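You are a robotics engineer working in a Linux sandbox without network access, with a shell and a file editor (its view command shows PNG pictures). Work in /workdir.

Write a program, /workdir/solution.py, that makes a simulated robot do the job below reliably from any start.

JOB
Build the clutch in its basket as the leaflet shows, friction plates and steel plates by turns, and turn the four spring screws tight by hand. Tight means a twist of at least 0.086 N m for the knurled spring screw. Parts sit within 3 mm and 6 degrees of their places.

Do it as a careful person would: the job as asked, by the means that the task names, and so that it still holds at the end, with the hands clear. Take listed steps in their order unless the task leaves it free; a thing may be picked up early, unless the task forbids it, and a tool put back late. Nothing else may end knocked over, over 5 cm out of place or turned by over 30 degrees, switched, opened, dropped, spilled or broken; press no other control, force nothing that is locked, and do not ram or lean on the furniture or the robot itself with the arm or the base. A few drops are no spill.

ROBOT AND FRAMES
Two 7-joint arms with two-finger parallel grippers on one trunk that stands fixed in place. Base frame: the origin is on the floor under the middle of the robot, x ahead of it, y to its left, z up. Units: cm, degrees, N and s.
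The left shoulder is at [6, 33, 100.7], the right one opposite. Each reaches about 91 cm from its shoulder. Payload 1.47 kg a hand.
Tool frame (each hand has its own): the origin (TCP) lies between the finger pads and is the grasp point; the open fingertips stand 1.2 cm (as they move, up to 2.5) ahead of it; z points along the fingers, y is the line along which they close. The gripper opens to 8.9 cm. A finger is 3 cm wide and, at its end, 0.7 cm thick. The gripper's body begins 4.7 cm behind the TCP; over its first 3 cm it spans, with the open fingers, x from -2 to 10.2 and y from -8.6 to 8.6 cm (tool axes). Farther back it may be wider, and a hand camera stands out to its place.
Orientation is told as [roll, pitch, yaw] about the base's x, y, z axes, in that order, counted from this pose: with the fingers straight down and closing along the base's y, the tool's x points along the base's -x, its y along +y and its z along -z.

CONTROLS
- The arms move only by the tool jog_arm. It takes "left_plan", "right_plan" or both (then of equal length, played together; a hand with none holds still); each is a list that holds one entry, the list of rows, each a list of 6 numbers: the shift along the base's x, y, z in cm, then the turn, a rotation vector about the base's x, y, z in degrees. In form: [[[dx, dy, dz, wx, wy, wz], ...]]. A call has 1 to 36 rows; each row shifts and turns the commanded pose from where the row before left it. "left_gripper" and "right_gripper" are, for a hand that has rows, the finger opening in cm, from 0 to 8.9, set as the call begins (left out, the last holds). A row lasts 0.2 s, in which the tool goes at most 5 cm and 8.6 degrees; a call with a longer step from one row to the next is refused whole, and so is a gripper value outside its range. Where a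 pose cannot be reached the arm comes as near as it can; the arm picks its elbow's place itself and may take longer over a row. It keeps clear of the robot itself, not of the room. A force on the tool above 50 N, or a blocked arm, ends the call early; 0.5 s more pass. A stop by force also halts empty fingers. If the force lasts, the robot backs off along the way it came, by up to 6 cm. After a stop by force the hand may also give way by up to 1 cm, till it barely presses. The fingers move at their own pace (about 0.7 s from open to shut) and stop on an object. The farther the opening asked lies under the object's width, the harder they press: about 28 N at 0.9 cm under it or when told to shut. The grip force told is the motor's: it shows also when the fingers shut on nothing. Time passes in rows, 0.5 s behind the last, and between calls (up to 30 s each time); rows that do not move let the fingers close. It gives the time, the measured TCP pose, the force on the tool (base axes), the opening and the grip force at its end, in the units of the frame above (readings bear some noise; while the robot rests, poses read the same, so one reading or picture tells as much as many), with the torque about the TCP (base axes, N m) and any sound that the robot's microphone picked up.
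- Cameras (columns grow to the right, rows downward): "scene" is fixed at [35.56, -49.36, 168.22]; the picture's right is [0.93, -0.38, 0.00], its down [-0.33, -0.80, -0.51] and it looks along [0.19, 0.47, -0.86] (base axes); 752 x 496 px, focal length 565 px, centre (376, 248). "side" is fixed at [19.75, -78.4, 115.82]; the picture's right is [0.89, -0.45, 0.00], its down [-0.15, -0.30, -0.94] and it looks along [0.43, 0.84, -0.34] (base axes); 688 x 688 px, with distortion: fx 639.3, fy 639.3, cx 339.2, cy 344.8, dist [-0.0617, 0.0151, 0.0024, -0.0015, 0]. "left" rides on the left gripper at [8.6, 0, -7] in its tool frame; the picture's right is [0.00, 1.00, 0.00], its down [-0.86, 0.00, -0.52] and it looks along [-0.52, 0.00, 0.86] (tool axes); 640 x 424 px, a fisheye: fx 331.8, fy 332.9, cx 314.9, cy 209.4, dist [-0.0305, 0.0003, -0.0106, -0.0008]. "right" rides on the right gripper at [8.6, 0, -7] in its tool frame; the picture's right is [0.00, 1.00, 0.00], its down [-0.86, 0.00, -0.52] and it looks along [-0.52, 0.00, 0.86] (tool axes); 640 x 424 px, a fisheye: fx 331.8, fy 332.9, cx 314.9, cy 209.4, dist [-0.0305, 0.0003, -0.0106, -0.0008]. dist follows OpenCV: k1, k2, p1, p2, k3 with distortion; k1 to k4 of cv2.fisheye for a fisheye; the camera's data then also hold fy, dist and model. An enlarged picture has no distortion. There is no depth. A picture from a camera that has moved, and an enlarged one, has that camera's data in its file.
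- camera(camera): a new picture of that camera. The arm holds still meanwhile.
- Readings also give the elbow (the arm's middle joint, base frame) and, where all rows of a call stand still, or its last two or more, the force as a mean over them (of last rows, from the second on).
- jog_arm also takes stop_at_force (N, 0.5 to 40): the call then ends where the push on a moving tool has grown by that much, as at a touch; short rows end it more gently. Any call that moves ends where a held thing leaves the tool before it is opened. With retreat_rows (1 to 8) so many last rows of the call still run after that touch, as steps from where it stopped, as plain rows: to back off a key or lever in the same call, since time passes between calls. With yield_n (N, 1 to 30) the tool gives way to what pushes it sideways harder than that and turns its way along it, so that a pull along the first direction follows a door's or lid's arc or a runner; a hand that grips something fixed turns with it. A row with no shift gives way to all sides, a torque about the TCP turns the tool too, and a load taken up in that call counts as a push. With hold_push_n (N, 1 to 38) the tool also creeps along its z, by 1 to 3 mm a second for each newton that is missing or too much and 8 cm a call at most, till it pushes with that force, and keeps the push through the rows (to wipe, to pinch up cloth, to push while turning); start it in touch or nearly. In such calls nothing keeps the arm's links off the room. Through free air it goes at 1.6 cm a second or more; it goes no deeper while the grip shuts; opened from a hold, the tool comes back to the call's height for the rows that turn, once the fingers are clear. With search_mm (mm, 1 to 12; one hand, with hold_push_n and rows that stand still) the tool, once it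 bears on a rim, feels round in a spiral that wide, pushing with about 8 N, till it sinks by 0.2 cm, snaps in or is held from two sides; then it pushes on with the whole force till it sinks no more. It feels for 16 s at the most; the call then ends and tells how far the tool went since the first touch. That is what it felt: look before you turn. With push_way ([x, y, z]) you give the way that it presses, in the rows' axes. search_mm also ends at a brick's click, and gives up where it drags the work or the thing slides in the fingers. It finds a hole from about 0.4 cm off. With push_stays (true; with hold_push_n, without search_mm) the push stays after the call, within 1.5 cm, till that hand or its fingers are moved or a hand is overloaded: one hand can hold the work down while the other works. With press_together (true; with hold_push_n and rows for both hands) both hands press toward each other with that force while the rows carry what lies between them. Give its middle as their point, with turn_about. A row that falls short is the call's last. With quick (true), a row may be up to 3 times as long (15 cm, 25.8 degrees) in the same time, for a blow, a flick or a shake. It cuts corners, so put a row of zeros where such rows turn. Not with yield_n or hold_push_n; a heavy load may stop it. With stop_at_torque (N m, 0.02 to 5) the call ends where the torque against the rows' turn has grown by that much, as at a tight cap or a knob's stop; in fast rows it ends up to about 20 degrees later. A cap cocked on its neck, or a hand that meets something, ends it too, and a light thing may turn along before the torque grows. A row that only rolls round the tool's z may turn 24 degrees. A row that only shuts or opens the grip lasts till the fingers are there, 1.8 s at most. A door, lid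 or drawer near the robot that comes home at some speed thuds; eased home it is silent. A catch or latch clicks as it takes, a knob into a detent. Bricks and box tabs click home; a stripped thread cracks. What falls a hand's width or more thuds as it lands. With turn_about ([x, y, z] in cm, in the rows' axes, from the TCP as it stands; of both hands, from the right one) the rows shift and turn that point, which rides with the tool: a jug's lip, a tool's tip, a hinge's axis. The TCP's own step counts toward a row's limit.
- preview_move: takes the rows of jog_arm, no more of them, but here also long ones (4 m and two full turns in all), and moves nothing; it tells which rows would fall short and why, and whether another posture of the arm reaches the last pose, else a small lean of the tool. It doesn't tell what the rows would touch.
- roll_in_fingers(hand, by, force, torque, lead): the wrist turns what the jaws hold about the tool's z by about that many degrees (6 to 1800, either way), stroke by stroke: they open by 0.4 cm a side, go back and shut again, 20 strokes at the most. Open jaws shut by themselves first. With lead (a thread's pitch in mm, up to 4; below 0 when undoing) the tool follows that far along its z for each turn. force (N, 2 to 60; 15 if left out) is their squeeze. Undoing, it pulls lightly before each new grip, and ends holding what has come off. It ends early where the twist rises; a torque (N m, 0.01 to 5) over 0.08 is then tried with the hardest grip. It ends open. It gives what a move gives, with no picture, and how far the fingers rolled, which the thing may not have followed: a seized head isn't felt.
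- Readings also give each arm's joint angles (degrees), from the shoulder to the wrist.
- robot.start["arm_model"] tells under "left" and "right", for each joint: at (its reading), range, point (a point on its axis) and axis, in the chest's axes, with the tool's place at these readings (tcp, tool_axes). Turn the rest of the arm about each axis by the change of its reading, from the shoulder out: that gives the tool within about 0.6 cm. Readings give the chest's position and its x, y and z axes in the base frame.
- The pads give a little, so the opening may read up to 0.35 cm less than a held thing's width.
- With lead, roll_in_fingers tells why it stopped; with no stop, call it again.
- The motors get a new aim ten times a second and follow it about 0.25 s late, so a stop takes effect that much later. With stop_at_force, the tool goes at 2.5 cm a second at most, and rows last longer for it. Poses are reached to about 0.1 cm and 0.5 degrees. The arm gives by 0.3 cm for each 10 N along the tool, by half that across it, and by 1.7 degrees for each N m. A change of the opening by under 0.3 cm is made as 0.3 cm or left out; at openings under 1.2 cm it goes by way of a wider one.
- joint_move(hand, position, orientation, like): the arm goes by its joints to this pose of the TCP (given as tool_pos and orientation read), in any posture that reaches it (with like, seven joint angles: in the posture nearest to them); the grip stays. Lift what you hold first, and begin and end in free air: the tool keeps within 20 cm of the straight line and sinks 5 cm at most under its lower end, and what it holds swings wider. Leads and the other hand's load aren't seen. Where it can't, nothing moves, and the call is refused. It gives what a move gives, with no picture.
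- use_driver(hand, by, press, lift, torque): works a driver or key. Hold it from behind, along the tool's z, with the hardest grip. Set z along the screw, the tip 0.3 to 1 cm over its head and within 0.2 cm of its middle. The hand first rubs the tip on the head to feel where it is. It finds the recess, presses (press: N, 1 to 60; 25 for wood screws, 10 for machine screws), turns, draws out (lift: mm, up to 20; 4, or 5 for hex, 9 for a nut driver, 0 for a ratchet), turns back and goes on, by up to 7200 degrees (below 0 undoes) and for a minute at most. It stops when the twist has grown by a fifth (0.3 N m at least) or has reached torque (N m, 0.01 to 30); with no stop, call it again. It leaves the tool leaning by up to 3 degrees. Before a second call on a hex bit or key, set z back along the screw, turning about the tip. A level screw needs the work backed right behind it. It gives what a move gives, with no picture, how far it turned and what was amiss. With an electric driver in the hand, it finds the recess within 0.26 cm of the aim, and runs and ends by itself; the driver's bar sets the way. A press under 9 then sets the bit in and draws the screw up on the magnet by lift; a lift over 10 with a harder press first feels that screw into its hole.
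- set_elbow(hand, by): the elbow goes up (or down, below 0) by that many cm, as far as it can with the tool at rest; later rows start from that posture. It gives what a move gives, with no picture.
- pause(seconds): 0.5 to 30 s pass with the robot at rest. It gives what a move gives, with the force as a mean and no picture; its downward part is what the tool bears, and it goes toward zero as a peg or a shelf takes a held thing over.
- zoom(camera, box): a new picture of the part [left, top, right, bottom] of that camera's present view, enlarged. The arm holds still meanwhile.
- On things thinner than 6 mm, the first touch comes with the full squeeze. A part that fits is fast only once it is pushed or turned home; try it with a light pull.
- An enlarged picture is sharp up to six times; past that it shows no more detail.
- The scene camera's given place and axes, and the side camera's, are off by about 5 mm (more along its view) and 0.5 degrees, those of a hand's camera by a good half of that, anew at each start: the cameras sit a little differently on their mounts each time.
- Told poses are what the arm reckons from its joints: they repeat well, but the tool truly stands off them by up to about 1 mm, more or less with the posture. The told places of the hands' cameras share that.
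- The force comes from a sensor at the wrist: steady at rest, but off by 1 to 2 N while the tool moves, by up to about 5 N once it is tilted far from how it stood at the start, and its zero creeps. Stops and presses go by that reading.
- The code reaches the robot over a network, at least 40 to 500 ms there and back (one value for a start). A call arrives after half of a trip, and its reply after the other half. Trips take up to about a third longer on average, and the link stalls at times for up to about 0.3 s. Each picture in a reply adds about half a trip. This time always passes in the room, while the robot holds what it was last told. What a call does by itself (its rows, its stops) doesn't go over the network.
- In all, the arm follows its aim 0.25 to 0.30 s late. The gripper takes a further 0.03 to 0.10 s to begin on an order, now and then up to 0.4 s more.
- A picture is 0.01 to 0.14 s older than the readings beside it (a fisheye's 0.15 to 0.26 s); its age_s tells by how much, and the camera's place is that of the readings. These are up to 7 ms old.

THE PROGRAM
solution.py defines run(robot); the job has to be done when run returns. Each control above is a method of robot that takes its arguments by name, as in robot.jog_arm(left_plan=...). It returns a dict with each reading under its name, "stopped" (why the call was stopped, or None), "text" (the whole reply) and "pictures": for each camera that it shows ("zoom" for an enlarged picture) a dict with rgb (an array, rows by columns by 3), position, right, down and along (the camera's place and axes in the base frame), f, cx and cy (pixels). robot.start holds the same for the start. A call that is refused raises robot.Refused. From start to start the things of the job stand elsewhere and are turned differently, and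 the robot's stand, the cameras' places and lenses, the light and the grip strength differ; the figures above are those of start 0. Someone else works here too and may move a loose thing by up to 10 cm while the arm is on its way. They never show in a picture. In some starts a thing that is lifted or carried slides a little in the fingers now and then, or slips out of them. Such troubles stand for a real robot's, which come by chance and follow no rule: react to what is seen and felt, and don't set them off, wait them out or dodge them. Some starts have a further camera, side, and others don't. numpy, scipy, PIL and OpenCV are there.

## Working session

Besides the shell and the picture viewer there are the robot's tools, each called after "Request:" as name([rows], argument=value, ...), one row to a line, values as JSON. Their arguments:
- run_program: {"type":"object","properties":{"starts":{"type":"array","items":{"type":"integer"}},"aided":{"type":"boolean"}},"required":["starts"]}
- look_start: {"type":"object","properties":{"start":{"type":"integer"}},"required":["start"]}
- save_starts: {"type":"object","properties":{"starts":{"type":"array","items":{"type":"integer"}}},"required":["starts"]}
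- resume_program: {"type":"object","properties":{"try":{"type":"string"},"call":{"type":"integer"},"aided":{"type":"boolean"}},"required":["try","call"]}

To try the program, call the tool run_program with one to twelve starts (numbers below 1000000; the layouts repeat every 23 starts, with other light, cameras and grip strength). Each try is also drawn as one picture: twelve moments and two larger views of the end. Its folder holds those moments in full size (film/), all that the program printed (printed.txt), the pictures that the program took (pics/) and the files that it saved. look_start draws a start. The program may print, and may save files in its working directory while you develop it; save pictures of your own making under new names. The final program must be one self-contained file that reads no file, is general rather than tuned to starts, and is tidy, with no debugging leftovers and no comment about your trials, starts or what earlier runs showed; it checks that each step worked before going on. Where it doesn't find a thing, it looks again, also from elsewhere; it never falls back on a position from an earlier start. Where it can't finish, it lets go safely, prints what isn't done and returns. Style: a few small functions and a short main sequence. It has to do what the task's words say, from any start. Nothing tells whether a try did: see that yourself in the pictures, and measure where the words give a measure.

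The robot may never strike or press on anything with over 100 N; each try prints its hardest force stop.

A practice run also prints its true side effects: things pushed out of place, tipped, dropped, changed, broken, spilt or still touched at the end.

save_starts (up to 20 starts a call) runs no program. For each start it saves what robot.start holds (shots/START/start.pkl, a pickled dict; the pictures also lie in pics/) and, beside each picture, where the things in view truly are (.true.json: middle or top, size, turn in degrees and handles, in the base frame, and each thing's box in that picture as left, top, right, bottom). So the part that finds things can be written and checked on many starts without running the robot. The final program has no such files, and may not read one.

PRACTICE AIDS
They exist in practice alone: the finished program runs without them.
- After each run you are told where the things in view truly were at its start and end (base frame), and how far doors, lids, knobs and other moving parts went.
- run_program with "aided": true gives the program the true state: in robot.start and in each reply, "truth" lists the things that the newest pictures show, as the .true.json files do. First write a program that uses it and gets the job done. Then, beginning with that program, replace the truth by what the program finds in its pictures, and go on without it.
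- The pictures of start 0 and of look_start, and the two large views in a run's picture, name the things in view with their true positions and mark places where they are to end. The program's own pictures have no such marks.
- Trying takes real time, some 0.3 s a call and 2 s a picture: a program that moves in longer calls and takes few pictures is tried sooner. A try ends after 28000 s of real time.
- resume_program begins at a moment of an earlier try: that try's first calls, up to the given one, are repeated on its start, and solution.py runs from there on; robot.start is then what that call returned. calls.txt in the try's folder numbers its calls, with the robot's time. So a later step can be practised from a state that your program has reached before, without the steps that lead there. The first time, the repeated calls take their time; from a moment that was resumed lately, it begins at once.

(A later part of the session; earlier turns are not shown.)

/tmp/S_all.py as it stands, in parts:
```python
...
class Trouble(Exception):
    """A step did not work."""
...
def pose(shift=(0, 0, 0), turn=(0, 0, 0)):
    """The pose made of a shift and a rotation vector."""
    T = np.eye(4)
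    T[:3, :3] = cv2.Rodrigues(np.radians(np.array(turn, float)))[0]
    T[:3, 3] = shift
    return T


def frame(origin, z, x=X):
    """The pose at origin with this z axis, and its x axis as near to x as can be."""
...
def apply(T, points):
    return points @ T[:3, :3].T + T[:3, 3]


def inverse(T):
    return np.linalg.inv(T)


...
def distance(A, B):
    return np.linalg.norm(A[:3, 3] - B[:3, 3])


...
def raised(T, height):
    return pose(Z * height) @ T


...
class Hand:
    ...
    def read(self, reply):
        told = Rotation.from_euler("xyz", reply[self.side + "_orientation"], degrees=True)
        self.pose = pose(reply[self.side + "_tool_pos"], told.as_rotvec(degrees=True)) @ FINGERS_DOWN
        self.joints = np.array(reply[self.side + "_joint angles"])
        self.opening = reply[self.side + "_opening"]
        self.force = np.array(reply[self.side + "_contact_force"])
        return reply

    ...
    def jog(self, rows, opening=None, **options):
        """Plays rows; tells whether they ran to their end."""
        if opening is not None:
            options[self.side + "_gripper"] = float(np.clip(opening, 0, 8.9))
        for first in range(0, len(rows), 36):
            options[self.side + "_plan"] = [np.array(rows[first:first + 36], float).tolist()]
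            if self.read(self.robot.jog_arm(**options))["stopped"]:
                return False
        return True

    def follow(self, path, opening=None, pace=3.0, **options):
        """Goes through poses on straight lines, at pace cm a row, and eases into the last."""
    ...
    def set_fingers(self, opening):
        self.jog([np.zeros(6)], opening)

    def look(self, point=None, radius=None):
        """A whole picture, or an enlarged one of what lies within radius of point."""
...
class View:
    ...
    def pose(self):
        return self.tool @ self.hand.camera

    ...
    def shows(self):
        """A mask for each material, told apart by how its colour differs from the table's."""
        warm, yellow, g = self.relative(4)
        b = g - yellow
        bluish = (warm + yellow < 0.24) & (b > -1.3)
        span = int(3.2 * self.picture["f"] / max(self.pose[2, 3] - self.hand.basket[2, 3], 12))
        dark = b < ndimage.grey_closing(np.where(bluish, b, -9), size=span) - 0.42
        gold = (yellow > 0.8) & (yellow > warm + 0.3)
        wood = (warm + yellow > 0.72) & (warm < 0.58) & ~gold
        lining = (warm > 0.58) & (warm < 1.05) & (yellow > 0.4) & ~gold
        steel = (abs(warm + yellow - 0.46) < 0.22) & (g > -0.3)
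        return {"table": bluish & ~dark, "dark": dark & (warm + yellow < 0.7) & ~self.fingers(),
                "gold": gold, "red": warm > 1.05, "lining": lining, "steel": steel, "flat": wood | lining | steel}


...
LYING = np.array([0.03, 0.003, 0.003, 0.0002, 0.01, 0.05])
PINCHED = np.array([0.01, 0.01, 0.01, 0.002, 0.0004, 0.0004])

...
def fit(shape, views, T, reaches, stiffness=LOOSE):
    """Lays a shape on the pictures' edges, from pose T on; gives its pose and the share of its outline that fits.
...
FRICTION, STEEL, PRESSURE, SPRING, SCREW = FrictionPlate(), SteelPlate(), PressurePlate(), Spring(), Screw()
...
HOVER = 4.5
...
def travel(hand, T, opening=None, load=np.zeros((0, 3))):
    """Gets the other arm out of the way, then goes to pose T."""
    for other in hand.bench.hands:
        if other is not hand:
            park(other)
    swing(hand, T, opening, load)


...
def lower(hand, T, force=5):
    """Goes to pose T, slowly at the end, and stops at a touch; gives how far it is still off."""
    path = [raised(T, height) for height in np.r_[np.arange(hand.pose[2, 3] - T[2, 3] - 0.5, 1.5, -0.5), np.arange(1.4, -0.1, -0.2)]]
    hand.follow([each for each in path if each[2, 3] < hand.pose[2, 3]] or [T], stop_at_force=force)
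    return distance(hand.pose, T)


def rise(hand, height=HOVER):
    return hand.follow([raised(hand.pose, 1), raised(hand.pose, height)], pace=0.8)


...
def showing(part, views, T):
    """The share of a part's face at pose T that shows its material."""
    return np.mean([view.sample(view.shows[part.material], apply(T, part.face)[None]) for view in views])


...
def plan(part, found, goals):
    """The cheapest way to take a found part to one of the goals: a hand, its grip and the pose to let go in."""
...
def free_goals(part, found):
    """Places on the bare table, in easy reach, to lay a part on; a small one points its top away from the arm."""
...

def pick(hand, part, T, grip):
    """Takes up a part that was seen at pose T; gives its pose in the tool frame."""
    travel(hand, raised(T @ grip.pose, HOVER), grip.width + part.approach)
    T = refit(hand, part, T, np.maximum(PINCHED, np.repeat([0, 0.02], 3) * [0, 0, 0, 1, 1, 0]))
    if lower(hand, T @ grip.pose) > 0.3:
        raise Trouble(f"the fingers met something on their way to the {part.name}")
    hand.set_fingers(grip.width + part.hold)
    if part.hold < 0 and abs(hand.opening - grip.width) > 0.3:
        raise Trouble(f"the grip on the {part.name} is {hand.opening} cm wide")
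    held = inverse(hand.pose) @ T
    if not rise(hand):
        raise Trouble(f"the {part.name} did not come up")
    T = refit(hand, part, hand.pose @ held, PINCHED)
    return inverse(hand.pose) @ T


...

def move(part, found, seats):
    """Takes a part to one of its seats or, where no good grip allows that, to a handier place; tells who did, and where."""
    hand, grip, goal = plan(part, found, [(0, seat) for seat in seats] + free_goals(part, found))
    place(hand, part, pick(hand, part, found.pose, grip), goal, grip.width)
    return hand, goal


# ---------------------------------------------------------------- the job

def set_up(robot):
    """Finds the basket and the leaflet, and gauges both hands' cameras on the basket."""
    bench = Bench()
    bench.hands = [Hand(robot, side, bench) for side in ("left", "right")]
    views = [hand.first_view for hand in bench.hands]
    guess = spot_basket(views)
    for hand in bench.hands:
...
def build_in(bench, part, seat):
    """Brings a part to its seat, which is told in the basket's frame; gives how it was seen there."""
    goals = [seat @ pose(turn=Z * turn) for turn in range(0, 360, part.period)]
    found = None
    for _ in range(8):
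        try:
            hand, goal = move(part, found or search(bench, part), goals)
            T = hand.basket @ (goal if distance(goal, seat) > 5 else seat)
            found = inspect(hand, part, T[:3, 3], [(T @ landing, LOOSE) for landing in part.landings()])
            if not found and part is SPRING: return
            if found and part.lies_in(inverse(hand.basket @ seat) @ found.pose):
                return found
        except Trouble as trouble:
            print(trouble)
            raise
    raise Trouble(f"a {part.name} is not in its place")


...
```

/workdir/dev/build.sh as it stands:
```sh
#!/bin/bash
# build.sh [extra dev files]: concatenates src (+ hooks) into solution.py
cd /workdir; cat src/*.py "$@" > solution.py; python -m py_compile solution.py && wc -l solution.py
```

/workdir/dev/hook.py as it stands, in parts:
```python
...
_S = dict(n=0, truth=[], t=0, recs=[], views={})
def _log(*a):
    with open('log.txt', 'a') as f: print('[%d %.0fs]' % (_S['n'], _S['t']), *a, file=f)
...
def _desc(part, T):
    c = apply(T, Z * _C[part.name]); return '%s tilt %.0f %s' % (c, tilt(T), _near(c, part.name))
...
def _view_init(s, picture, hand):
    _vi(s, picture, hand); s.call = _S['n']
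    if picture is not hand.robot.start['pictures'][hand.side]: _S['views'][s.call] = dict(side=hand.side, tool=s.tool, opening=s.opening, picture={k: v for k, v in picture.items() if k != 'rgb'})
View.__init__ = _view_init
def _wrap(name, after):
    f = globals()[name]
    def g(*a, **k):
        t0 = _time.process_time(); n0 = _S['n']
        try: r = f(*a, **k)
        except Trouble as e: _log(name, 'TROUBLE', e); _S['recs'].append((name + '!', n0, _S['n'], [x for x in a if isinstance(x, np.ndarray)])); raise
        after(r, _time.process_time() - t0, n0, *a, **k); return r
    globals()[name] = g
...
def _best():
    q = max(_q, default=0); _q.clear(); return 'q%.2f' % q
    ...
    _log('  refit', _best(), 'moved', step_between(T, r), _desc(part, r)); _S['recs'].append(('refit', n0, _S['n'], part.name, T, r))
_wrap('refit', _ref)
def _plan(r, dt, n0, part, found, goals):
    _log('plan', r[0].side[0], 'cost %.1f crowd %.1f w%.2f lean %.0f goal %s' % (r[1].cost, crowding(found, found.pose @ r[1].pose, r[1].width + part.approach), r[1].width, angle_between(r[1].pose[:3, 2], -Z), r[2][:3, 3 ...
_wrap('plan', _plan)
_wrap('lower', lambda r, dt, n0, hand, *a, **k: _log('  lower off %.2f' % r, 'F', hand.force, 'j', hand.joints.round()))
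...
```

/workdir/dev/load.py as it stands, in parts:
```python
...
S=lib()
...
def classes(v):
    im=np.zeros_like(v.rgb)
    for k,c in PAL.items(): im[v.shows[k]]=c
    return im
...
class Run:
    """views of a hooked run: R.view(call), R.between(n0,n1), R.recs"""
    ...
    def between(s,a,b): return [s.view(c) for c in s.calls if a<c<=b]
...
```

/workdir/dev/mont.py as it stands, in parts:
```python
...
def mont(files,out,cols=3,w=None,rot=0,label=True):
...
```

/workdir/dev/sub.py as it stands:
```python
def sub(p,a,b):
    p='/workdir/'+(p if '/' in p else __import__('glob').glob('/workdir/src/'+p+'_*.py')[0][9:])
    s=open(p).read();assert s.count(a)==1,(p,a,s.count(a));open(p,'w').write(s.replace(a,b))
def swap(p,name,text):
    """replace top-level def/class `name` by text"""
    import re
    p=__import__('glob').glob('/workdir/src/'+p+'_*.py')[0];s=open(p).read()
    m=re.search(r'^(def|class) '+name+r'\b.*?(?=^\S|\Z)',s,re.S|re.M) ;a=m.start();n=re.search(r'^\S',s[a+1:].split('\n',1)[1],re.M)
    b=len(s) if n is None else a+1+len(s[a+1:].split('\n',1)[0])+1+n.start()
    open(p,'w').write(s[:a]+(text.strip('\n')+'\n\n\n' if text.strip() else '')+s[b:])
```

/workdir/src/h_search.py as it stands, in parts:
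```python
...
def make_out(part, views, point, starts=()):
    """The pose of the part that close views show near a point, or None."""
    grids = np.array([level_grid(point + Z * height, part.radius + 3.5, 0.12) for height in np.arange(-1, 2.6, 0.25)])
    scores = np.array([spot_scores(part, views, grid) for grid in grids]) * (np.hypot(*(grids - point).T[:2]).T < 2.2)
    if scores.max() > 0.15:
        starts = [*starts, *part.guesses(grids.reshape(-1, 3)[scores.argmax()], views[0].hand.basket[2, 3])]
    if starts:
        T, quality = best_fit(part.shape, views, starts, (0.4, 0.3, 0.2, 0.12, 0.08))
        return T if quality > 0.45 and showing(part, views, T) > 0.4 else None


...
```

```bash
cd /workdir && python - <<'E'
import sys; sys.path.insert(0,'dev')
from sub import *
sub('b','''            if self.read(self.robot.jog_arm(**options))["stopped"]:
                return False''','''            if self.read(self.robot.jog_arm(**options))["stopped"]:
                return False''')
sub('c','''        dark = b < ndimage.grey_closing(np.where(bluish, b, -9), size=span) - 0.42
''','''        nearby = ndimage.grey_closing(np.where(bluish, b, -9), size=span)
        dark = b < np.where(nearby > -9, nearby, -0.1) - 0.42
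''')
swap('i','refit','''
def refit(hand, part, T):
    """Looks again at a part that should be at pose T, and gives its pose."""
    view = hand.look(T[:3, 3], part.radius + 1.2)
    if isinstance(part, SmallPart):
        return T
    tries = [fit(part.shape, [view], T, reaches, PINCHED) for reaches in ((0.15, 0.1, 0.08), (0.5, 0.3, 0.2, 0.12, 0.08))]
    T, quality = max(tries, key=lambda found: found[1])
    if quality < 0.35:
        raise Trouble(f"the {part.name} is not where it was")
    return T


def pinched(held):
    """The pose in the tool frame that a round part takes when the pads close on it."""
    x, _, z, origin = held[:3].T
    if abs(z[1]) > 0.7:
        return held
    return frame(origin * [1, 0, 1], z * [1, 0, 1], x)


def reach_for(hand, part, T, grip):
    """Brings the hand over a part, and makes sure that it still lies at pose T."""
    travel(hand, raised(T @ grip.pose, HOVER), grip.width + part.approach)
    view = hand.look(T[:3, 3], part.radius + 1.2)
    if fit(part.shape, [view], T, (0.2, 0.15, 0.1), RESTING)[1] < 0.4 or showing(part, [view], T) < 0.3:
        raise Trouble(f"the {part.name} has been moved")
''')
swap('i','pick','''
def pick(hand, part, T, grip):
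    """Takes up the part at pose T from over it; gives its pose in the tool frame."""
    if lower(hand, T @ grip.pose) > 0.3:
        raise Trouble(f"the fingers met something on their way to the {part.name}")
    hand.set_fingers(grip.width + part.hold)
    if part.hold < 0 and abs(hand.opening - grip.width) > 0.3:
        raise Trouble(f"the grip on the {part.name} is {hand.opening} cm wide")
    held = inverse(hand.pose) @ T
    if isinstance(part, SmallPart):
        held = pinched(held)
    if not rise(hand):
        raise Trouble(f"the {part.name} did not come up")
    return inverse(hand.pose) @ refit(hand, part, hand.pose @ held)
''')
swap('i','place','''
def place(hand, part, held, goal):
    """Brings a held part to a goal in the basket's frame."""
    onto_post = np.hypot(*goal[:2, 3]) < 5 and not isinstance(part, Ring)
    goal = hand.basket @ goal
    travel(hand, raised(goal @ inverse(held), HOVER), load=apply(held, part.hull))
    end = goal @ inverse(refit(hand, part, hand.pose @ held)) @ hand.pose
    hand.follow([raised(end, HOVER - 1)], pace=0.5)
    if lower(hand, end, 4) > 0.3 and onto_post:
        hand.jog(np.zeros((5, 6)), hold_push_n=5, search_mm=4, push_way=[0, 0, -1])
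        if hand.pose[2, 3] - end[2, 3] > 0.3 or distance(hand.pose, end) > 1:
            raise Trouble(f"the {part.name} does not go onto its post")


def put_back(hand, T, width):
    """Sets whatever the hand holds down again where it was taken up, with the tool at T."""
    if hand.opening > width - 0.35 and distance(hand.pose, T) > 0.5:
        if distance(hand.pose, raised(T, HOVER)) > HOVER:
            rise(hand)
            travel(hand, raised(T, HOVER))
        lower(hand, T)
''')
swap('i','move','''
def move(part, found, seats):
    """Takes a part to one of its seats or, where no good grip allows that, to a handier place; tells who did, and where."""
    hand, grip, goal = plan(part, found, [(0, seat) for seat in seats] + free_goals(part, found))
    reach_for(hand, part, found.pose, grip)
    try:
        place(hand, part, pick(hand, part, found.pose, grip), goal)
    except Trouble:
        put_back(hand, found.pose @ grip.pose, grip.width)
        raise
    finally:
        hand.set_fingers(grip.width + part.release)
        rise(hand)
    return hand, goal
''')
sub('d','''PINCHED = np''','''RESTING = np.repeat([0.05, 0.005], 3)
PINCHED = np''')
sub('j','''            if not found and part is SPRING: return
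''','')
sub('j','''            print(trouble)
            raise
''','''            print(trouble)
            found = None
''')
sub('dev/hook.py',"picture={k: v for k, v in picture.items() if k != 'rgb'})","picture={k: v for k, v in picture.items() if k != 'rgb'}, truth=_S['truth'])")
sub('dev/hook.py',"_wrap('refit', _ref)","""_wrap('refit', _ref)
def _rf(r, dt, n0, hand, part, T, grip): _log('  reach_for', _best(), _desc(part, T)); _S['recs'].append(('reach', n0, _S['n'], part.name, T, grip.pose))
_wrap('reach_for', _rf)
_wrap('pick', lambda *a, **k: None); _wrap('place', lambda *a, **k: None); _wrap('put_back', lambda *a, **k: _log('put_back'))""")
sub('dev/hook.py',"l[:170]","l[:230]")
E
cat > /tmp/t1.py <<'E'
import sys; sys.path.insert(0,'/workdir/dev')
from load import *
from mont import mont
R=Run('/workdir/keep/runs/020_start0')
ims=[]
for r in R.recs:
    if r[0]=='inspect' and r[3] in('spring','pressure plate') and np.linalg.norm(r[4][:2]-[64,4])<5:
        vs=R.between(r[1],r[2]); h=vs[0].hand
        print(r[3],[ '%.2f/%.2f'%(S.showing(S.SPRING,vs,h.basket@S.pose(p+S.Z*6.7)),S.fit(S.SPRING.shape,vs,h.basket@S.pose(p+S.Z*6.7),(0.4, 0.3, 0.2, 0.12, 0.08))[1]) for p in S.POSTS])
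        ims+= [vs[0].rgb,classes(vs[0])]
mont([Image.fromarray(i) for i in ims],'/tmp/v/a.png',4,400)
E
cat dev/mont.py; mkdir -p /tmp/v; python /tmp/t1.py
```

```text
import sys
from PIL import Image, ImageDraw
def mont(files,out,cols=3,w=None,rot=0,label=True):
    ims=[Image.open(f).convert('RGB') if isinstance(f,str) else Image.fromarray(f) for f in files]
    if rot: ims=[i.rotate(rot) for i in ims]
    if w: ims=[i.resize((w,int(i.size[1]*w/i.size[0])),Image.LANCZOS) for i in ims]
    W=max(i.size[0] for i in ims);H=max(i.size[1] for i in ims)
    rows=(len(ims)+cols-1)//cols
    M=Image.new('RGB',(W*cols,H*rows))
    for k,i in enumerate(ims):
        M.paste(i,((k%cols)*W,(k//cols)*H))
        if label and isinstance(files[k],str): ImageDraw.Draw(M).text(((k%cols)*W+3,(k//cols)*H+3),files[k].split('/')[-1],fill=(255,255,0))
    M.save(out)
if __name__=='__main__':
    mont(sys.argv[4:],sys.argv[1],int(sys.argv[2]),int(sys.argv[3]) or None)
pressure plate ['0.00/0.59', '0.03/0.48', '0.02/0.56', '0.00/0.50']
spring ['0.54/0.64', '0.06/0.31', '0.05/0.40', '0.00/0.00']
spring ['0.51/0.70', '0.61/0.68', '0.00/0.23', '0.10/0.34']
spring ['0.61/0.56', '0.15/0.16', '0.51/0.64', '0.08/0.30']
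spring ['0.00/0.02', '0.61/0.66', '0.51/0.59', '0.55/0.62']Traceback (most recent call last):
  File "/tmp/t1.py", line 11, in <module>
    mont([Image.fromarray(i) for i in ims],'/tmp/v/a.png',4,400)
    ~~~~^^^^^^^^^^^^^^^^^^^^^^^^^^^^^^^^^^^^^^^^^^^^^^^^^^^^^^^^
  File "/workdir/dev/mont.py", line 4, in mont
    ims=[Image.open(f).convert('RGB') if isinstance(f,str) else Image.fromarray(f) for f in files]
                                                                ~~~~~~~~~~~~~~~^^^
    return frombuffer(mode, size, obj, "raw", rawmode, 0, 1)
    return frombytes(mode, size, data, decoder_name, args)
    im.frombytes(data, decoder_name, decoder_args)
    ~~~~~~~~~~~~^^^^^^^^^^^^^^^^^^^^^^^^^^^^^^^^^^
    s = d.decode(data)
TypeError: a bytes-like object is required, not 'Image'
```

```bash
cd /workdir && sed -i 's/\[Image.fromarray(i) for i in ims\]/ims/' /tmp/t1.py && python /tmp/t1.py >/dev/null
```

```text
(no output)
```

View /tmp/v/a.png

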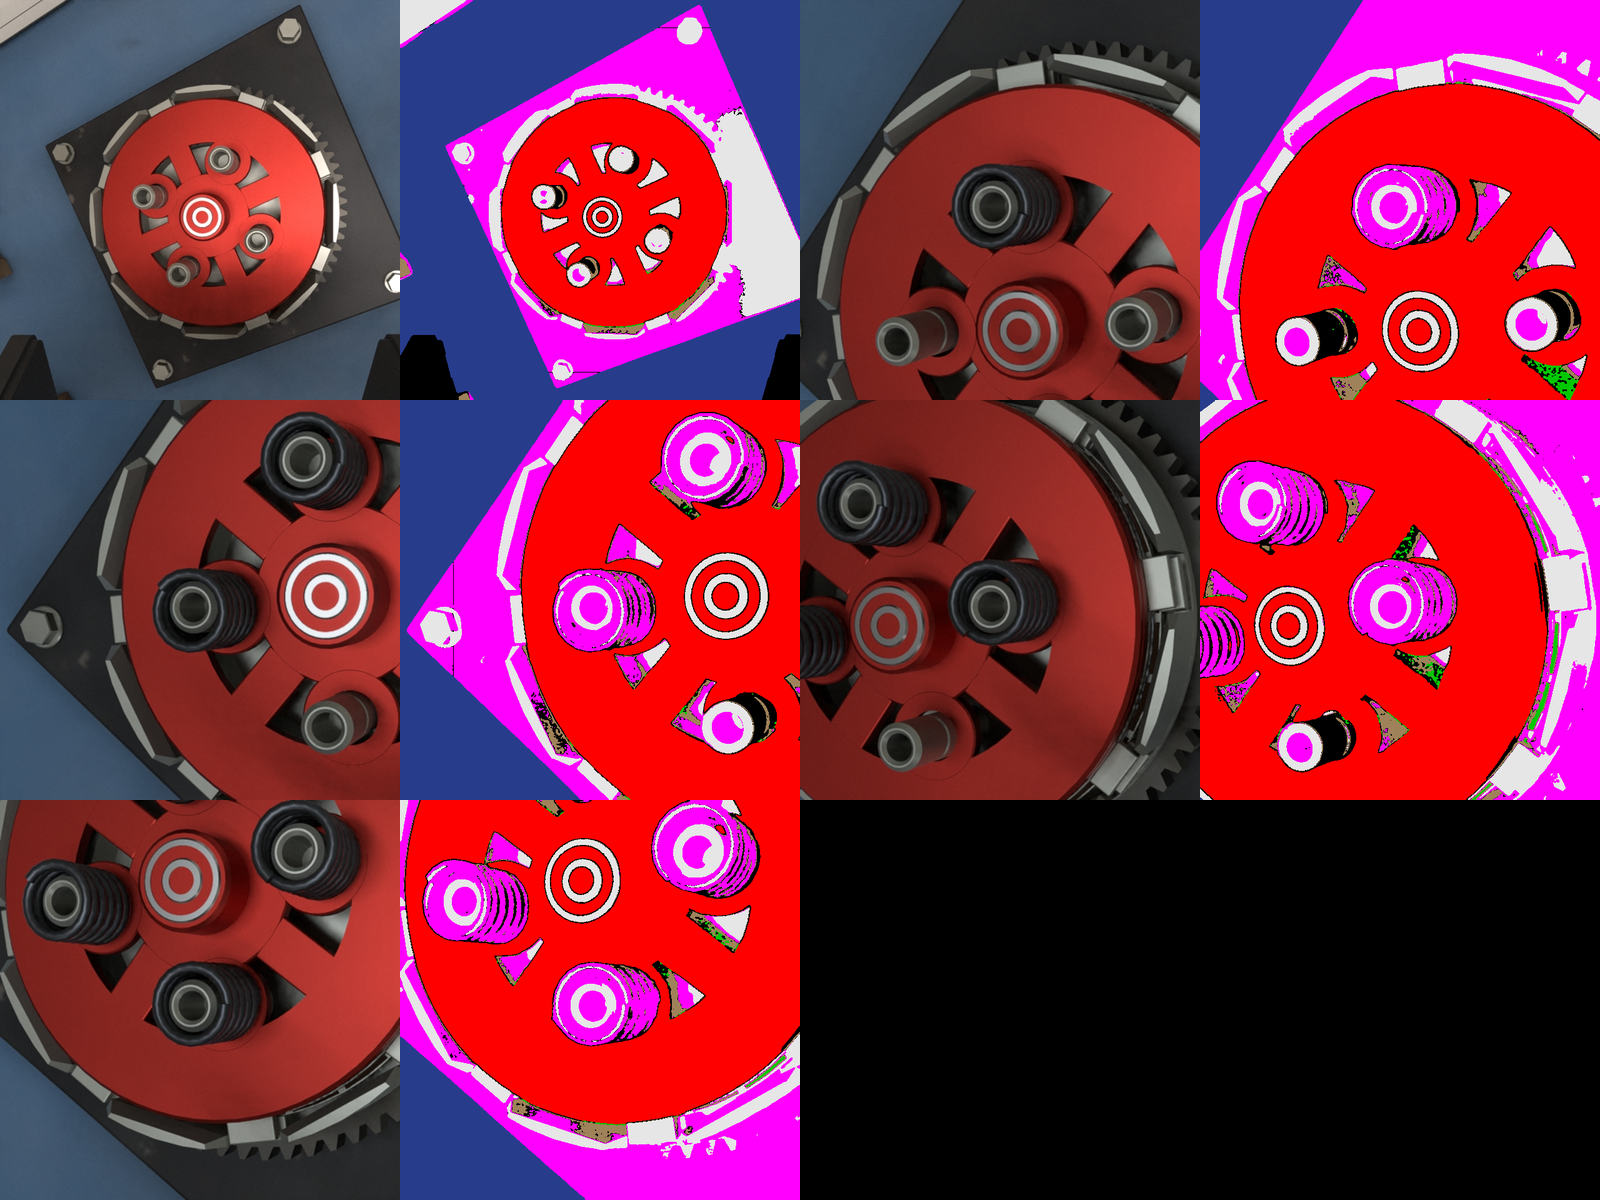

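```bash
cd /workdir && python - <<'E'
import sys; sys.path.insert(0,'dev')
from sub import *
sub('h','showing(part, views, T) > 0.4','showing(part, views, T) > 0.3')
E
dev/build.sh dev/hook.py
```

```text
1074 solution.py
```

Request:
run_program(starts=[0,13], aided=true)

```text
start 0: the program ran to its end; ended at 1701 s after 471 calls; force stops 0; side effects: none; picture: runs/021_start0/film.png
truly, at the start (base frame, cm): brown friction plate middle [54.0, 25.2, 75.5], turned -90.0 degrees; plain steel plate middle [53.5, -17.6, 75.5], turned -80.0 degrees; brown friction plate middle [54.0, 40.6, 75.5], turned -72.0 degrees; plain steel plate middle [53.4, -32.6, 75.5], turned -58.0 degrees; brown friction plate middle [69.5, 25.2, 75.5], turned -54.0 degrees; red pressure plate middle [65.3, 47.3, 75.9], turned 125.0 degrees; clutch spring middle [50.9, -2.7, 75.1], turned -34.0 degrees; clutch spring middle [64.1, -22.2, 75.1], turned 165.0 degrees; clutch spring middle [66.3, -27.8, 75.1], turned 68.0 degrees; clutch spring middle [63.6, -33.6, 75.1], turned -62.0 degrees; knurled spring screw middle [64.0, -9.2, 75.0], turned 67.0 degrees; knurled spring screw middle [74.3, -19.3, 76.0], turned -89.0 degrees; knurled spring screw middle [82.6, -24.8, 75.0], turned 51.0 degrees; knurled spring screw middle [84.9, -20.3, 75.0], turned -17.0 degrees; wooden plate rest middle [53.4, -25.1, 74.7], turned -91.0 degrees; wooden plate rest middle [54.0, 32.9, 74.7], turned -90.0 degrees
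truly, at the end (base frame, cm): brown friction plate middle [64.0, 3.9, 78.2], turned -90.0 degrees; plain steel plate middle [64.0, 4.0, 78.0], turned -60.0 degrees; brown friction plate middle [64.0, 4.1, 78.6], turned -90.0 degrees; plain steel plate middle [64.1, 4.0, 78.4], turned -60.0 degrees; brown friction plate middle [64.0, 4.0, 77.7], turned -44.0 degrees; red pressure plate middle [63.9, 4.0, 79.8], turned 90.0 degrees; clutch spring middle [65.9, 2.1, 80.7], turned -45.0 degrees; clutch spring middle [62.0, 2.1, 80.7], turned 180.0 degrees; clutch spring middle [62.1, 5.9, 80.7], turned 88.0 degrees; clutch spring middle [65.9, 5.9, 80.7], turned -31.0 degrees; knurled spring screw middle [62.1, 2.1, 81.6], turned -114.0 degrees; knurled spring screw middle [65.9, 5.9, 81.6], turned -64.0 degrees; knurled spring screw middle [62.1, 5.9, 81.6], turned -74.0 degrees; knurled spring screw middle [65.9, 2.1, 81.6], turned 125.0 degrees; wooden plate rest middle [54.0, 32.9, 74.7], turned -90.0 degrees; wooden plate rest middle [53.4, -25.1, 74.7], turned -91.0 degrees

start 13: the program ran to its end; ended at 971 s after 407 calls; force stops 0; side effects: none; picture: runs/021_start13/film.png
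truly, at the start (base frame, cm): brown friction plate middle [53.1, 37.0, 75.5], turned -96.0 degrees; plain steel plate middle [52.5, -8.7, 75.5], turned -67.0 degrees; brown friction plate middle [54.5, 52.4, 75.5], turned -78.0 degrees; plain steel plate middle [55.7, -23.4, 75.5], turned -45.0 degrees; brown friction plate middle [68.5, 35.3, 75.5], turned -60.0 degrees; red pressure plate middle [63.4, 45.1, 76.1], turned 61.0 degrees; clutch spring middle [71.0, 3.6, 75.1], turned -50.0 degrees; clutch spring middle [63.3, -9.7, 75.1], turned -25.0 degrees; clutch spring middle [67.8, -20.3, 75.1], turned -88.0 degrees; clutch spring middle [75.7, -26.2, 75.1], turned 62.0 degrees; knurled spring screw middle [64.6, -1.9, 75.0], turned 151.0 degrees; knurled spring screw middle [84.5, -11.8, 75.0], turned -74.0 degrees; knurled spring screw middle [70.3, -11.6, 75.0], turned 96.0 degrees; knurled spring screw middle [81.6, -21.1, 75.0], turned -35.0 degrees; wooden plate rest middle [53.9, 44.6, 74.7], turned -96.0 degrees; wooden plate rest middle [54.1, -16.1, 74.7], turned -78.0 degrees
truly, at the end (base frame, cm): brown friction plate middle [64.0, 14.0, 78.6], turned -90.0 degrees; plain steel plate middle [64.1, 14.0, 78.0], turned -91.0 degrees; brown friction plate middle [64.0, 14.0, 78.2], turned -90.0 degrees; plain steel plate middle [64.0, 13.9, 78.4], turned -61.0 degrees; brown friction plate middle [64.0, 14.0, 77.7], turned -45.0 degrees; red pressure plate middle [64.0, 14.0, 79.8], turned 0.0 degrees; clutch spring middle [70.9, 3.3, 75.1], turned -64.0 degrees; clutch spring middle [65.9, 12.0, 80.7], turned -4.0 degrees; clutch spring middle [62.2, 15.9, 80.7], turned -60.0 degrees; clutch spring middle [65.9, 15.8, 80.7], turned 90.0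 degrees; knurled spring screw middle [64.6, -1.9, 75.0], turned 151.0 degrees; knurled spring screw middle [84.5, -11.8, 75.0], turned -74.0 degrees; knurled spring screw middle [70.3, -11.6, 75.0], turned 96.0 degrees; knurled spring screw middle [81.6, -21.1, 75.0], turned -35.0 degrees; drilled screw block middle [74.5, -13.0, 75.1], turned -90.0 degrees; leaflet middle [89.1, 13.9, 87.3], turned -90.0 degrees
the spring does not go onto its post
the spring does not go onto its post
the spring does not go onto its post
the spring does not go onto its post
the spring does not go onto its post
the spring does not go onto its post
the spring does not go onto its post
t call last):
  File "solution.py", line 1072, in run
    try: _run(_Robot(robot))
         ~~~~^^^^^^^^^^^^^^^
  File "solution.py", line 994, in run
    build_in(bench, SPRING, pose(post + Z * 6.7))
    ~~~~~~~~^^^^^^^^^^^^^^^^^^^^^^^^^^^^^^^^^^^^^
  File "solution.py", line 969, in build_in
    raise Trouble(f"a {part.name} is not in its place")
<run_path>.Trouble: a spring is not in its place
```

```bash
cd /workdir; cut -c1-260 runs/021_start0/log.txt | sed -n '/candidates spring/,$p' | grep -v -e 'refit' -e candidates | head -90
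```

```text
[189 422s] inspect r spring q0.63 [ 63.61 -33.62  75.13] tilt 0 err [ 0.01 -0.02  0.03] true tilt 0 0.5s
[189 422s] plan r cost 0.6 crowd 0.0 w1.75 lean 12 goal [1.91 1.91 6.7 ] 3.2s
[191 429s]   reach_for q0.82 [ 63.61 -33.62  75.13] tilt 0 err [ 0.01 -0.02  0.03] true tilt 0
[192 434s]   lower off 0.08 F [-0.1 -0.4  0. ] j [  9.  29. -10. 115.  11.  24.  -8.]
[199 448s]   lower off 0.07 F [-0.1 -0.4  0.5] j [33. 48.  0. 70. -1. 50.  4.]
[205 459s] inspect r spring q0.76 [65.84  5.95 80.97] tilt 1 err [-0.06  0.05  0.27] true tilt 0 0.6s
[212 474s] inspect r spring q0.77 [ 66.26 -27.7   75.05] tilt 0 err [-0.04  0.1  -0.05] true tilt 0 0.5s
[212 474s] plan r cost 0.6 crowd 0.0 w1.75 lean 12 goal [-1.91  1.91  6.7 ] 4.6s
[214 483s]   reach_for q0.73 [ 66.26 -27.7   75.05] tilt 0 err [-0.04  0.1  -0.05] true tilt 0
[215 487s]   lower off 0.01 F [-0.2 -0.1  0. ] j [  9.  33.  -4. 108.   7.  27.  -9.]
[222 502s]   lower off 0.05 F [ 0.  -0.1  0.1] j [33. 41.  2. 83. -4. 44.  7.]
[229 514s] inspect r spring q0.78 [62.16  5.89 80.86] tilt 1 err [-0.04 -0.01  0.16] true tilt 0 0.7s
[236 529s] inspect r spring q0.70 [50.86 -2.73 75.1 ] tilt 0 err [-0.04 -0.03 -0.  ] true tilt 0 0.5s
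[236 529s] plan r cost 0.6 crowd 0.0 w1.75 lean 12 goal [ 1.91 -1.91  6.7 ] 5.7s
[238 540s]   reach_for q0.83 [50.86 -2.73 75.1 ] tilt 0 err [-0.04 -0.03 -0.  ] true tilt 0
[239 544s]   lower off 0.05 F [-0.1 -0.1 -0.2] j [ 39.  24.  -5. 123.   6.  21.  -8.]
[246 558s]   lower off 0.03 F [ 0.  -0.2 -0.2] j [36. 44. -8. 79.  7. 46. -4.]
[253 570s] inspect r spring q0.75 [65.9   2.13 80.76] tilt 1 err [-0.    0.03  0.06] true tilt 0 0.7s
[262 587s] inspect r spring q0.77 [ 64.08 -22.21  75.18] tilt 0 err [-0.02 -0.01  0.08] true tilt 0 0.5s
[262 587s] plan r cost 0.0 crowd 0.0 w1.75 lean 0 goal [-1.91 -1.91  6.7 ] 3.4s
[264 594s]   reach_for q0.82 [ 64.08 -22.21  75.18] tilt 0 err [-0.02 -0.01  0.08] true tilt 0
[265 599s]   lower off 0.04 F [-0.1 -0.1 -0.2] j [ 21.  37. -12.  98.  10.  46. -10.]
[272 612s]   lower off 0.08 F [-0.4 -0.3  0. ] j [35. 46. -4. 72.  4. 62.  0.]
[278 624s] inspect r spring q0.75 [62.03  2.11 80.85] tilt 2 err [-0.07  0.01  0.15] true tilt 0 0.7s
[286 639s] inspect r screw q0.71 [ 74.28 -19.26  76.07] tilt 0 err [-0.02  0.04  0.07] true tilt 0 0.9s
[286 639s] plan r cost 0.6 crowd 0.0 w1.68 lean 12 goal [1.91 1.91 8.5 ] 1.2s
[288 644s]   reach_for q0.74 [ 74.28 -19.26  76.07] tilt 0 err [-0.02  0.04  0.07] true tilt 0
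[289 649s]   lower off 0.08 F [ 0.  -0.2 -0.2] j [12. 48. -1. 79.  0. 41.  2.]
[296 662s]   lower off 0.06 F [-0.8 -1.1 -0.8] j [30. 47.  5. 70. -5. 52.  6.]
[303 674s] inspect r screw q0.73 [65.91  5.91 82.2 ] tilt 1 err [0.01 0.01 0.  ] true tilt 0 1.3s
[307 691s]   lower off 0.12 F [-0.1 -0.4  0.3] j [ 14.  45.  15.  72. -12.  65. -15.]
[308 751s]    roll_in_fingers ['fingers rolled: 1060.0', 'strokes: 7']
[309 820s]    roll_in_fingers ['fingers rolled: 1070.0', 'strokes: 7']
[310 841s]    roll_in_fingers ['fingers rolled: 17.0', 'strokes: 2', 'stopped: the twist at the wrist rose to the torque asked for']
[311 852s]    roll_in_fingers ['fingers rolled: 1.0', 'strokes: 2', 'stopped: the twist at the wrist rose to the torque asked for']
[320 873s] inspect r screw q0.00 ('NONE at', array([66.25, 12.5 , 75.42])) 0.2s
[325 883s] inspect r screw q0.74 [ 82.58 -24.85  75.04] tilt 98 err [-0.02 -0.05  0.04] true tilt 98 1.3s
[325 883s] plan r cost 5.5 crowd 0.0 w2.70 lean 90 goal [  3.37 -28.65   0.97] 0.2s
[327 887s]   reach_for q0.90 [ 82.58 -24.85  75.04] tilt 98 err [-0.02 -0.05  0.04] true tilt 98
[328 891s]   lower off 0.09 F [-0.2 -0.3  0. ] j [ 7. 56. -1. 78. -8. 16. -3.]
[336 908s]   lower off 0.07 F [-0.3 -0.4 -0.3] j [ 34.  56. -25.  73.  -8.  67. 101.]
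[344 926s] inspect r screw q0.76 [ 67.1  -24.68  75.02] tilt 95 err [-0.    0.02  0.02] true tilt 98 1.8s
[344 926s] plan r cost 1.0 crowd 0.0 w1.68 lean 90 goal [-1.91  1.91  8.5 ] 0.5s
[346 932s]   reach_for q0.84 [ 67.1  -24.68  75.02] tilt 95 err [-0.    0.02  0.02] true tilt 98
[347 936s]   lower off 0.11 F [-0.1  0.2 -0.4] j [ 5. 50.  2. 75.  5. 60. -4.]
[355 954s]   lower off 0.06 F [ 2.2  3.3 -1.2] j [   2.   62.   15.   77.   81.   80. -138.]
[362 968s] inspect r screw q0.69 [62.08  5.9  82.21] tilt 1 err [-0.02 -0.    0.01] true tilt 0 1.5s
[366 985s]   lower off 0.04 F [0.2 0.3 0.7] j [ 17.  36.  11.  86.  -8.  59. -14.]
[367 1046s]    roll_in_fingers ['fingers rolled: 1060.0', 'strokes: 7']
[368 1115s]    roll_in_fingers ['fingers rolled: 1080.0', 'strokes: 7']
[369 1135s]    roll_in_fingers ['fingers rolled: 10.0', 'strokes: 2', 'stopped: the twist at the wrist rose to the torque asked for']
[370 1147s]    roll_in_fingers ['fingers rolled: 1.0', 'strokes: 2', 'stopped: the twist at the wrist rose to the torque asked for']
[380 1169s] inspect r screw q0.00 ('NONE at', array([66.25, 12.5 , 75.42])) 0.3s
[385 1178s] inspect r screw q0.76 [ 84.91 -20.27  75.09] tilt 98 err [0.01 0.03 0.09] true tilt 98 1.6s
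[385 1178s] plan r cost 5.5 crowd 0.0 w2.70 lean 90 goal [  3.43 -32.85   0.97] 0.2s
[387 1183s]   reach_for q0.91 [ 84.91 -20.27  75.09] tilt 98 err [0.01 0.03 0.09] true tilt 98
[388 1188s]   lower off 0.05 F [ 0.2  0.3 -0.3] j [ -2.  64.  15.  64.   6.  23. -20.]
[396 1204s]   lower off 0.10 F [ 0.1  0.6 -0.8] j [ -14.   53.   12.   74.   20.   68. -107.]
[403 1220s] inspect r screw q0.77 [ 67.12 -28.92  75.03] tilt 97 err [-0.08 -0.02  0.03] true tilt 98 1.9s
[403 1220s] plan r cost 1.0 crowd 0.0 w1.68 lean 90 goal [ 1.91 -1.91  8.5 ] 0.3s
[405 1225s]   reach_for q0.83 [ 67.12 -28.92  75.03] tilt 97 err [-0.08 -0.02  0.03] true tilt 98
[406 1230s]   lower off 0.10 F [ 0.1  0.  -0.3] j [ 3. 52.  2. 71. -3. 64.  2.]
[414 1247s]   lower off 0.04 F [0.4 0.  0.4] j [ 61.  60. -13.  80. -86.  78. 140.]
[421 1264s] inspect r screw q0.72 [65.88  2.1  82.17] tilt 0 err [-0.02 -0.   -0.03] true tilt 0 1.5s
[425 1280s]   lower off 0.06 F [-0.1  0.1  0.5] j [ 20.  48.  12.  66. -10.  67. -13.]
[426 1341s]    roll_in_fingers ['fingers rolled: 1060.0', 'strokes: 7']
[427 1410s]    roll_in_fingers ['fingers rolled: 1070.0', 'strokes: 7']
[428 1431s]    roll_in_fingers ['fingers rolled: 30.0', 'strokes: 2', 'stopped: the twist at the wrist rose to the torque asked for']
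[429 1442s]    roll_in_fingers ['fingers rolled: 1.0', 'strokes: 2', 'stopped: the twist at the wrist rose to the torque asked for']
[438 1462s] inspect r screw q0.00 ('NONE at', array([66.25, 12.5 , 75.42])) 0.3s
[443 1472s] inspect r screw q0.75 [64.03 -9.26 75.03] tilt 98 err [ 0.03 -0.06  0.03] true tilt 99 1.7s
[443 1472s] plan r cost 1.0 crowd 0.0 w1.68 lean 90 goal [-1.91 -1.91  8.5 ] 0.4s
[445 1479s]   reach_for q0.86 [64.03 -9.26 75.03] tilt 98 err [ 0.03 -0.06  0.03] true tilt 99
[446 1483s]   lower off 0.06 F [ 0.  -0.1 -0.7] j [ 22.  55.   3.  67.  -6.  66. -39.]
[454 1500s]   lower off 0.08 F [ 1.1  2.  -3.4] j [   5.   60.    5.   80.   86.   88. -139.]
[461 1515s] inspect r screw q0.77 [62.08  2.09 82.2 ] tilt 1 err [-0.02 -0.01 -0.  ] true tilt 0 1.8s
[465 1532s]   lower off 0.09 F [-0.4  0.6  0.6] j [ 22.  40.   9.  79.  -6.  61. -13.]
[466 1592s]    roll_in_fingers ['fingers rolled: 1060.0', 'strokes: 7']
[467 1661s]    roll_in_fingers ['fingers rolled: 1080.0', 'strokes: 7']
[468 1681s]    roll_in_fingers ['fingers rolled: 30.0', 'strokes: 2', 'stopped: the twist at the wrist rose to the torque asked for']
[469 1693s]    roll_in_fingers ['fingers rolled: 1.0', 'strokes: 2', 'stopped: the twist at the wrist rose to the torque asked for']
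```

```bash
cd /workdir && cut -c1-260 runs/021_start13/log.txt | grep -v -e 'refit' -e candidates | head -90
```

```text
[16 47s] calibrate left True 5 [63.99 14.02 73.96] [ 8.69 -0.02 -7.11] [0.98 0.88 0.86 0.85 0.84 0.77 0.76 0.75 0.73 0.71]
[31 86s] calibrate right True 5 [64.01 14.02 73.94] [ 8.85  0.2  -7.26] [0.97 0.87 0.83 0.83 0.8  0.77 0.68 0.64 0.63 0.62]
[39 104s] inspect l friction plate q0.89 [68.48 35.34 75.54] tilt 0 err [-0.02  0.04  0.04] true tilt 0 0.5s
[39 104s] plan l cost 0.0 crowd 4.4 w6.72 lean 0 goal [0.   0.   5.63] 0.3s
[41 108s]   reach_for q0.87 [68.48 35.34 75.54] tilt 0 err [-0.02  0.04  0.04] true tilt 0
[42 112s]   lower off 0.03 F [-0.1 -0.3  0.1] j [-10.  44.  11.  87. -10.  50.  -1.]
[49 125s]   lower off 0.06 F [ 0.  -0.1 -0.2] j [10. 38. 11. 90. -9. 54. 33.]
[56 138s] inspect l friction plate q0.78 [63.99 13.97 77.67] tilt 0 err [-0.01 -0.03 -0.03] true tilt 0 1.0s
[63 155s] inspect r steel plate q1.00 [52.48 -8.72 75.33] tilt 0 err [-0.02 -0.02 -0.17] true tilt 0 0.5s
[63 155s] plan l cost 0.0 crowd 4.4 w6.50 lean 0 goal [0.   0.   5.47] 0.4s
[68 168s]   reach_for q0.96 [52.48 -8.72 75.33] tilt 0 err [-0.02 -0.02 -0.17] true tilt 0
[69 172s]   lower off 0.06 F [ 0.  -0.4  0.4] j [ 29.  45.  17.  88. -15.  50.  59.]
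[76 186s]   lower off 0.09 F [ 0.4  0.1 -0.3] j [  5.  39.  17.  91. -14.  53.  11.]
[83 199s] inspect l steel plate q0.83 [64.08 14.03 77.96] tilt 0 err [-0.02  0.03 -0.04] true tilt 0 1.0s
[89 211s] inspect l friction plate q0.96 [54.5  52.41 75.48] tilt 0 err [ 0.    0.01 -0.02] true tilt 0 0.6s
[89 211s] plan l cost 0.0 crowd 5.6 w6.72 lean 0 goal [0.   0.   5.64] 0.3s
[91 216s]   reach_for q0.85 [54.5  52.41 75.48] tilt 0 err [ 0.    0.01 -0.02] true tilt 0
[92 220s]   lower off 0.11 F [ 0.1 -0.4  0.2] j [-32.  27.  11. 116.  -9.  38. -24.]
[100 235s]   lower off 0.04 F [ 0.6 -0.5  0.3] j [  2.  39.  21.  91. -17.  53.   8.]
[107 247s] inspect l friction plate q0.84 [64.02 14.08 78.19] tilt 0 err [ 0.02 -0.02 -0.01] true tilt 0 1.0s
[114 265s] inspect r steel plate q1.00 [ 55.67 -23.39  75.35] tilt 0 err [-0.03  0.01 -0.15] true tilt 0 0.5s
[114 265s] plan r cost 1.9 crowd 6.0 w6.56 lean 13 goal [0.   0.   5.77] 0.2s
[116 269s]   reach_for q0.91 [ 55.67 -23.39  75.35] tilt 0 err [-0.03  0.01 -0.15] true tilt 0
[117 274s]   lower off 0.08 F [-0.5  0.1  1.9] j [ 11.  20.   0. 133.   3.  14.  -7.]
[124 288s]   lower off 0.09 F [-0.1 -0.7  1.2] j [43. 61. -4. 52. -5. 58. 44.]
[130 300s] inspect r steel plate q0.94 [64.05 13.93 78.43] tilt 1 err [0.05 0.03 0.03] true tilt 0 0.9s
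[140 321s] inspect l friction plate q0.99 [53.05 36.96 75.48] tilt 0 err [-0.05 -0.04 -0.02] true tilt 0 0.6s
[140 321s] plan l cost 0.0 crowd 3.7 w6.72 lean 0 goal [0.   0.   5.65] 0.3s
[142 325s]   reach_for q0.88 [53.05 36.96 75.48] tilt 0 err [-0.05 -0.04 -0.02] true tilt 0
[143 330s]   lower off 0.07 F [ 0.1 -0.1  0.4] j [ -7.  20.   2. 128.  -2.  32. -10.]
[150 343s]   lower off 0.12 F [-0.5 -0.6  2.5] j [13. 37.  6. 92. -6. 51. 22.]
[156 354s] inspect l friction plate q0.83 [63.95 14.04 78.66] tilt 0 err [-0.05  0.04  0.06] true tilt 0 0.9s
[163 367s] inspect l pressure plate q1.00 [62.76 45.48 75.82] tilt 9 err [-0.04 -0.02 -0.08] true tilt 9 0.8s
[163 367s] plan l cost 0.6 crowd 9.5 w2.20 lean 12 goal [0.   0.   6.23] 0.0s
[165 371s]   reach_for q0.82 [62.76 45.48 75.82] tilt 9 err [-0.04 -0.02 -0.08] true tilt 9
[166 375s]   lower off 0.05 F [0.6 0.1 0.2] j [-22.  27.   9. 123.  -0.  10.  -2.]
[174 390s]   lower off 0.11 F [ 0.3  0.1 -1.1] j [ 10.  29.   8. 104.   2.  36. -30.]
[180 402s] inspect l pressure plate q0.92 [63.94 13.99 79.77] tilt 0 err [-0.06 -0.01 -0.03] true tilt 0 1.2s
[188 421s] inspect r spring q0.72 [ 75.78 -26.23  75.14] tilt 0 err [ 0.08 -0.03  0.04] true tilt 0 0.5s
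[188 421s] plan r cost 1.1 crowd 0.0 w1.75 lean 22 goal [1.91 1.91 6.7 ] 1.3s
[190 426s]   reach_for q0.73 [ 75.78 -26.23  75.14] tilt 0 err [ 0.08 -0.03  0.04] true tilt 0
[191 430s]   lower off 0.04 F [-0.1  0.2 -1.4] j [ 2. 45.  3. 92. -0. 22. -6.]
[198 444s]   lower off 0.06 F [-0.1 -0.1  0.6] j [ 34.  55.   8.  64. -10.  40.   5.]
[205 456s] inspect r spring q0.83 [65.92 15.94 80.73] tilt 0 err [0.02 0.04 0.03] true tilt 0 0.7s
[212 471s] inspect r spring q0.68 [ 67.76 -20.3   75.05] tilt 0 err [-0.04  0.   -0.05] true tilt 0 0.5s
[212 471s] plan r cost 1.1 crowd 0.0 w1.75 lean 22 goal [-1.91  1.91  6.7 ] 2.8s
[214 477s]   reach_for q0.98 [ 67.76 -20.3   75.05] tilt 0 err [-0.04  0.   -0.05] true tilt 0
[215 482s]   lower off 0.04 F [-0.5 -0.2 -0.9] j [ 12.  34.  -0. 112.  -1.  12.   1.]
[222 496s]   lower off 0.06 F [-0.7 -0.4 -0.9] j [36. 48.  7. 76. -9. 34.  7.]
[229 508s] inspect r spring q0.70 [62.11 16.07 80.74] tilt 4 err [0.01 0.07 0.04] true tilt 0 0.7s
[236 523s] inspect r spring q0.75 [63.33 -9.67 74.99] tilt 0 err [ 0.03  0.03 -0.11] true tilt 0 0.5s
[236 523s] plan r cost 1.1 crowd 0.0 w1.75 lean 22 goal [ 1.91 -1.91  6.7 ] 2.6s
[238 529s]   reach_for q0.88 [63.33 -9.67 74.99] tilt 0 err [ 0.03  0.03 -0.11] true tilt 0
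[239 534s]   lower off 0.09 F [-0.4 -0.4 -0.7] j [ 18.  32.   4. 115. -11.  11.  10.]
[246 547s]   lower off 0.06 F [-0.4 -0.2 -0.7] j [ 28.  49.  12.  75. -12.  35.   3.]
[253 559s] inspect r spring q0.72 [65.89 12.07 81.05] tilt 2 err [-0.01  0.07  0.35] true tilt 0 0.7s
[253 559s] plan r cost 1.1 crowd 0.0 w1.75 lean 22 goal [ 1.91 -1.91  6.7 ] 0.8s
[255 563s]   reach_for q0.70 [65.89 12.07 81.05] tilt 2 err [-0.01  0.07  0.35] true tilt 0
[256 568s]   lower off 0.06 F [-0.4 -0.5 -0.7] j [35. 48.  4. 76. -8. 34.  7.]
[263 579s]    jog_arm ["stopped in row 12 (right hand): the force on the tool changed by as much as was asked; the commanded pose now lies on the row's line, as far along as the tool got"]
[263 579s]   lower off 0.46 F [-0.3 -0.4  0. ] j [32. 49.  7. 74. -7. 35.  1.]
[264 584s]    jog_arm ['the right tool went since the first touch: [-0.13, -0.17, -0.01]', 'stopped in row 5 (right hand): it sank and bears again, or is held from two sides; the commanded pose is now the measured one']
[264 584s] place TROUBLE the spring does not go onto its post
[264 584s] put_back
[273 600s] inspect r spring q0.74 [71.04  3.66 75.03] tilt 0 err [ 0.04  0.06 -0.07] true tilt 0 0.5s
[273 600s] plan r cost 1.1 crowd 1.4 w1.75 lean 22 goal [ 1.91 -1.91  6.7 ] 0.4s
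[275 605s]   reach_for q0.90 [71.04  3.66 75.03] tilt 0 err [ 0.04  0.06 -0.07] true tilt 0
[276 609s]   lower off 0.03 F [-0.2 -0.2 -0.5] j [ 18.  56.  15.  74.  -5.  32. -22.]
[283 620s]    jog_arm ["stopped in row 5 (right hand): the force on the tool changed by as much as was asked; the commanded pose now lies on the row's line, as far along as the tool got"]
[283 620s]   lower off 2.18 F [-0.3 -0.3 -0.4] j [31. 47.  8. 74. -8. 37.  1.]
[284 637s]    jog_arm ['the right tool went since the first touch: [-0.01, -0.11, -0.05]']
[284 637s] place TROUBLE the spring does not go onto its post
[287 647s]   lower off 0.09 F [-0.2 -0.5 -1.1] j [ 17.  55.  15.  74.  -5.  31. -22.]
[287 647s] put_back
[296 663s] inspect r spring q0.69 [71.01  3.6  75.06] tilt 0 err [ 0.01  0.   -0.04] true tilt 0 0.6s
[296 663s] plan r cost 1.1 crowd 0.2 w1.75 lean 22 goal [ 1.91 -1.91  6.7 ] 0.3s
[299 670s]   reach_for q0.73 [71.01  3.6  75.06] tilt 0 err [ 0.01  0.   -0.04] true tilt 0
[300 675s]   lower off 0.08 F [-0.1 -0.3 -0.9] j [ 13.  67.  23.  50.  -0.  56. -70.]
[307 687s]    jog_arm ["stopped in row 5 (right hand): the force on the tool changed by as much as was asked; the commanded pose now lies on the row's line, as far along as the tool got"]
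[307 687s]   lower off 2.22 F [-0.2 -0.6  0.1] j [34. 47.  4. 74. -3. 37. -1.]
[308 704s]    jog_arm ['the right tool went since the first touch: [-0.04, -0.08, -0.05]']
[308 704s] place TROUBLE the spring does not go onto its post
[312 716s]   lower off 0.07 F [-0.4 -0.3 -0.8] j [ 13.  68.  23.  50.  -1.  56. -70.]
[312 716s] put_back
[321 733s] inspect r spring q0.69 [70.98  3.51 75.03] tilt 0 err [-0.02  0.01 -0.07] true tilt 0 0.7s
[321 733s] plan r cost 1.1 crowd 1.3 w1.75 lean 22 goal [ 1.91 -1.91  6.7 ] 0.3s
[323 738s]   reach_for q0.96 [70.98  3.51 75.03] tilt 0 err [-0.02  0.01 -0.07] true tilt 0
[324 742s]   lower off 0.07 F [-0.6  0.  -0.8] j [20. 54. 12. 76. -9. 30. -8.]
[331 753s]    jog_arm ["stopped in row 5 (right hand): the force on the tool changed by as much as was asked; the commanded pose now lies on the row's line, as far along as the tool got"]
[331 753s]   lower off 2.16 F [-0.6  0.  -0.2] j [ 29.  48.  11.  74. -10.  38.   3.]
```

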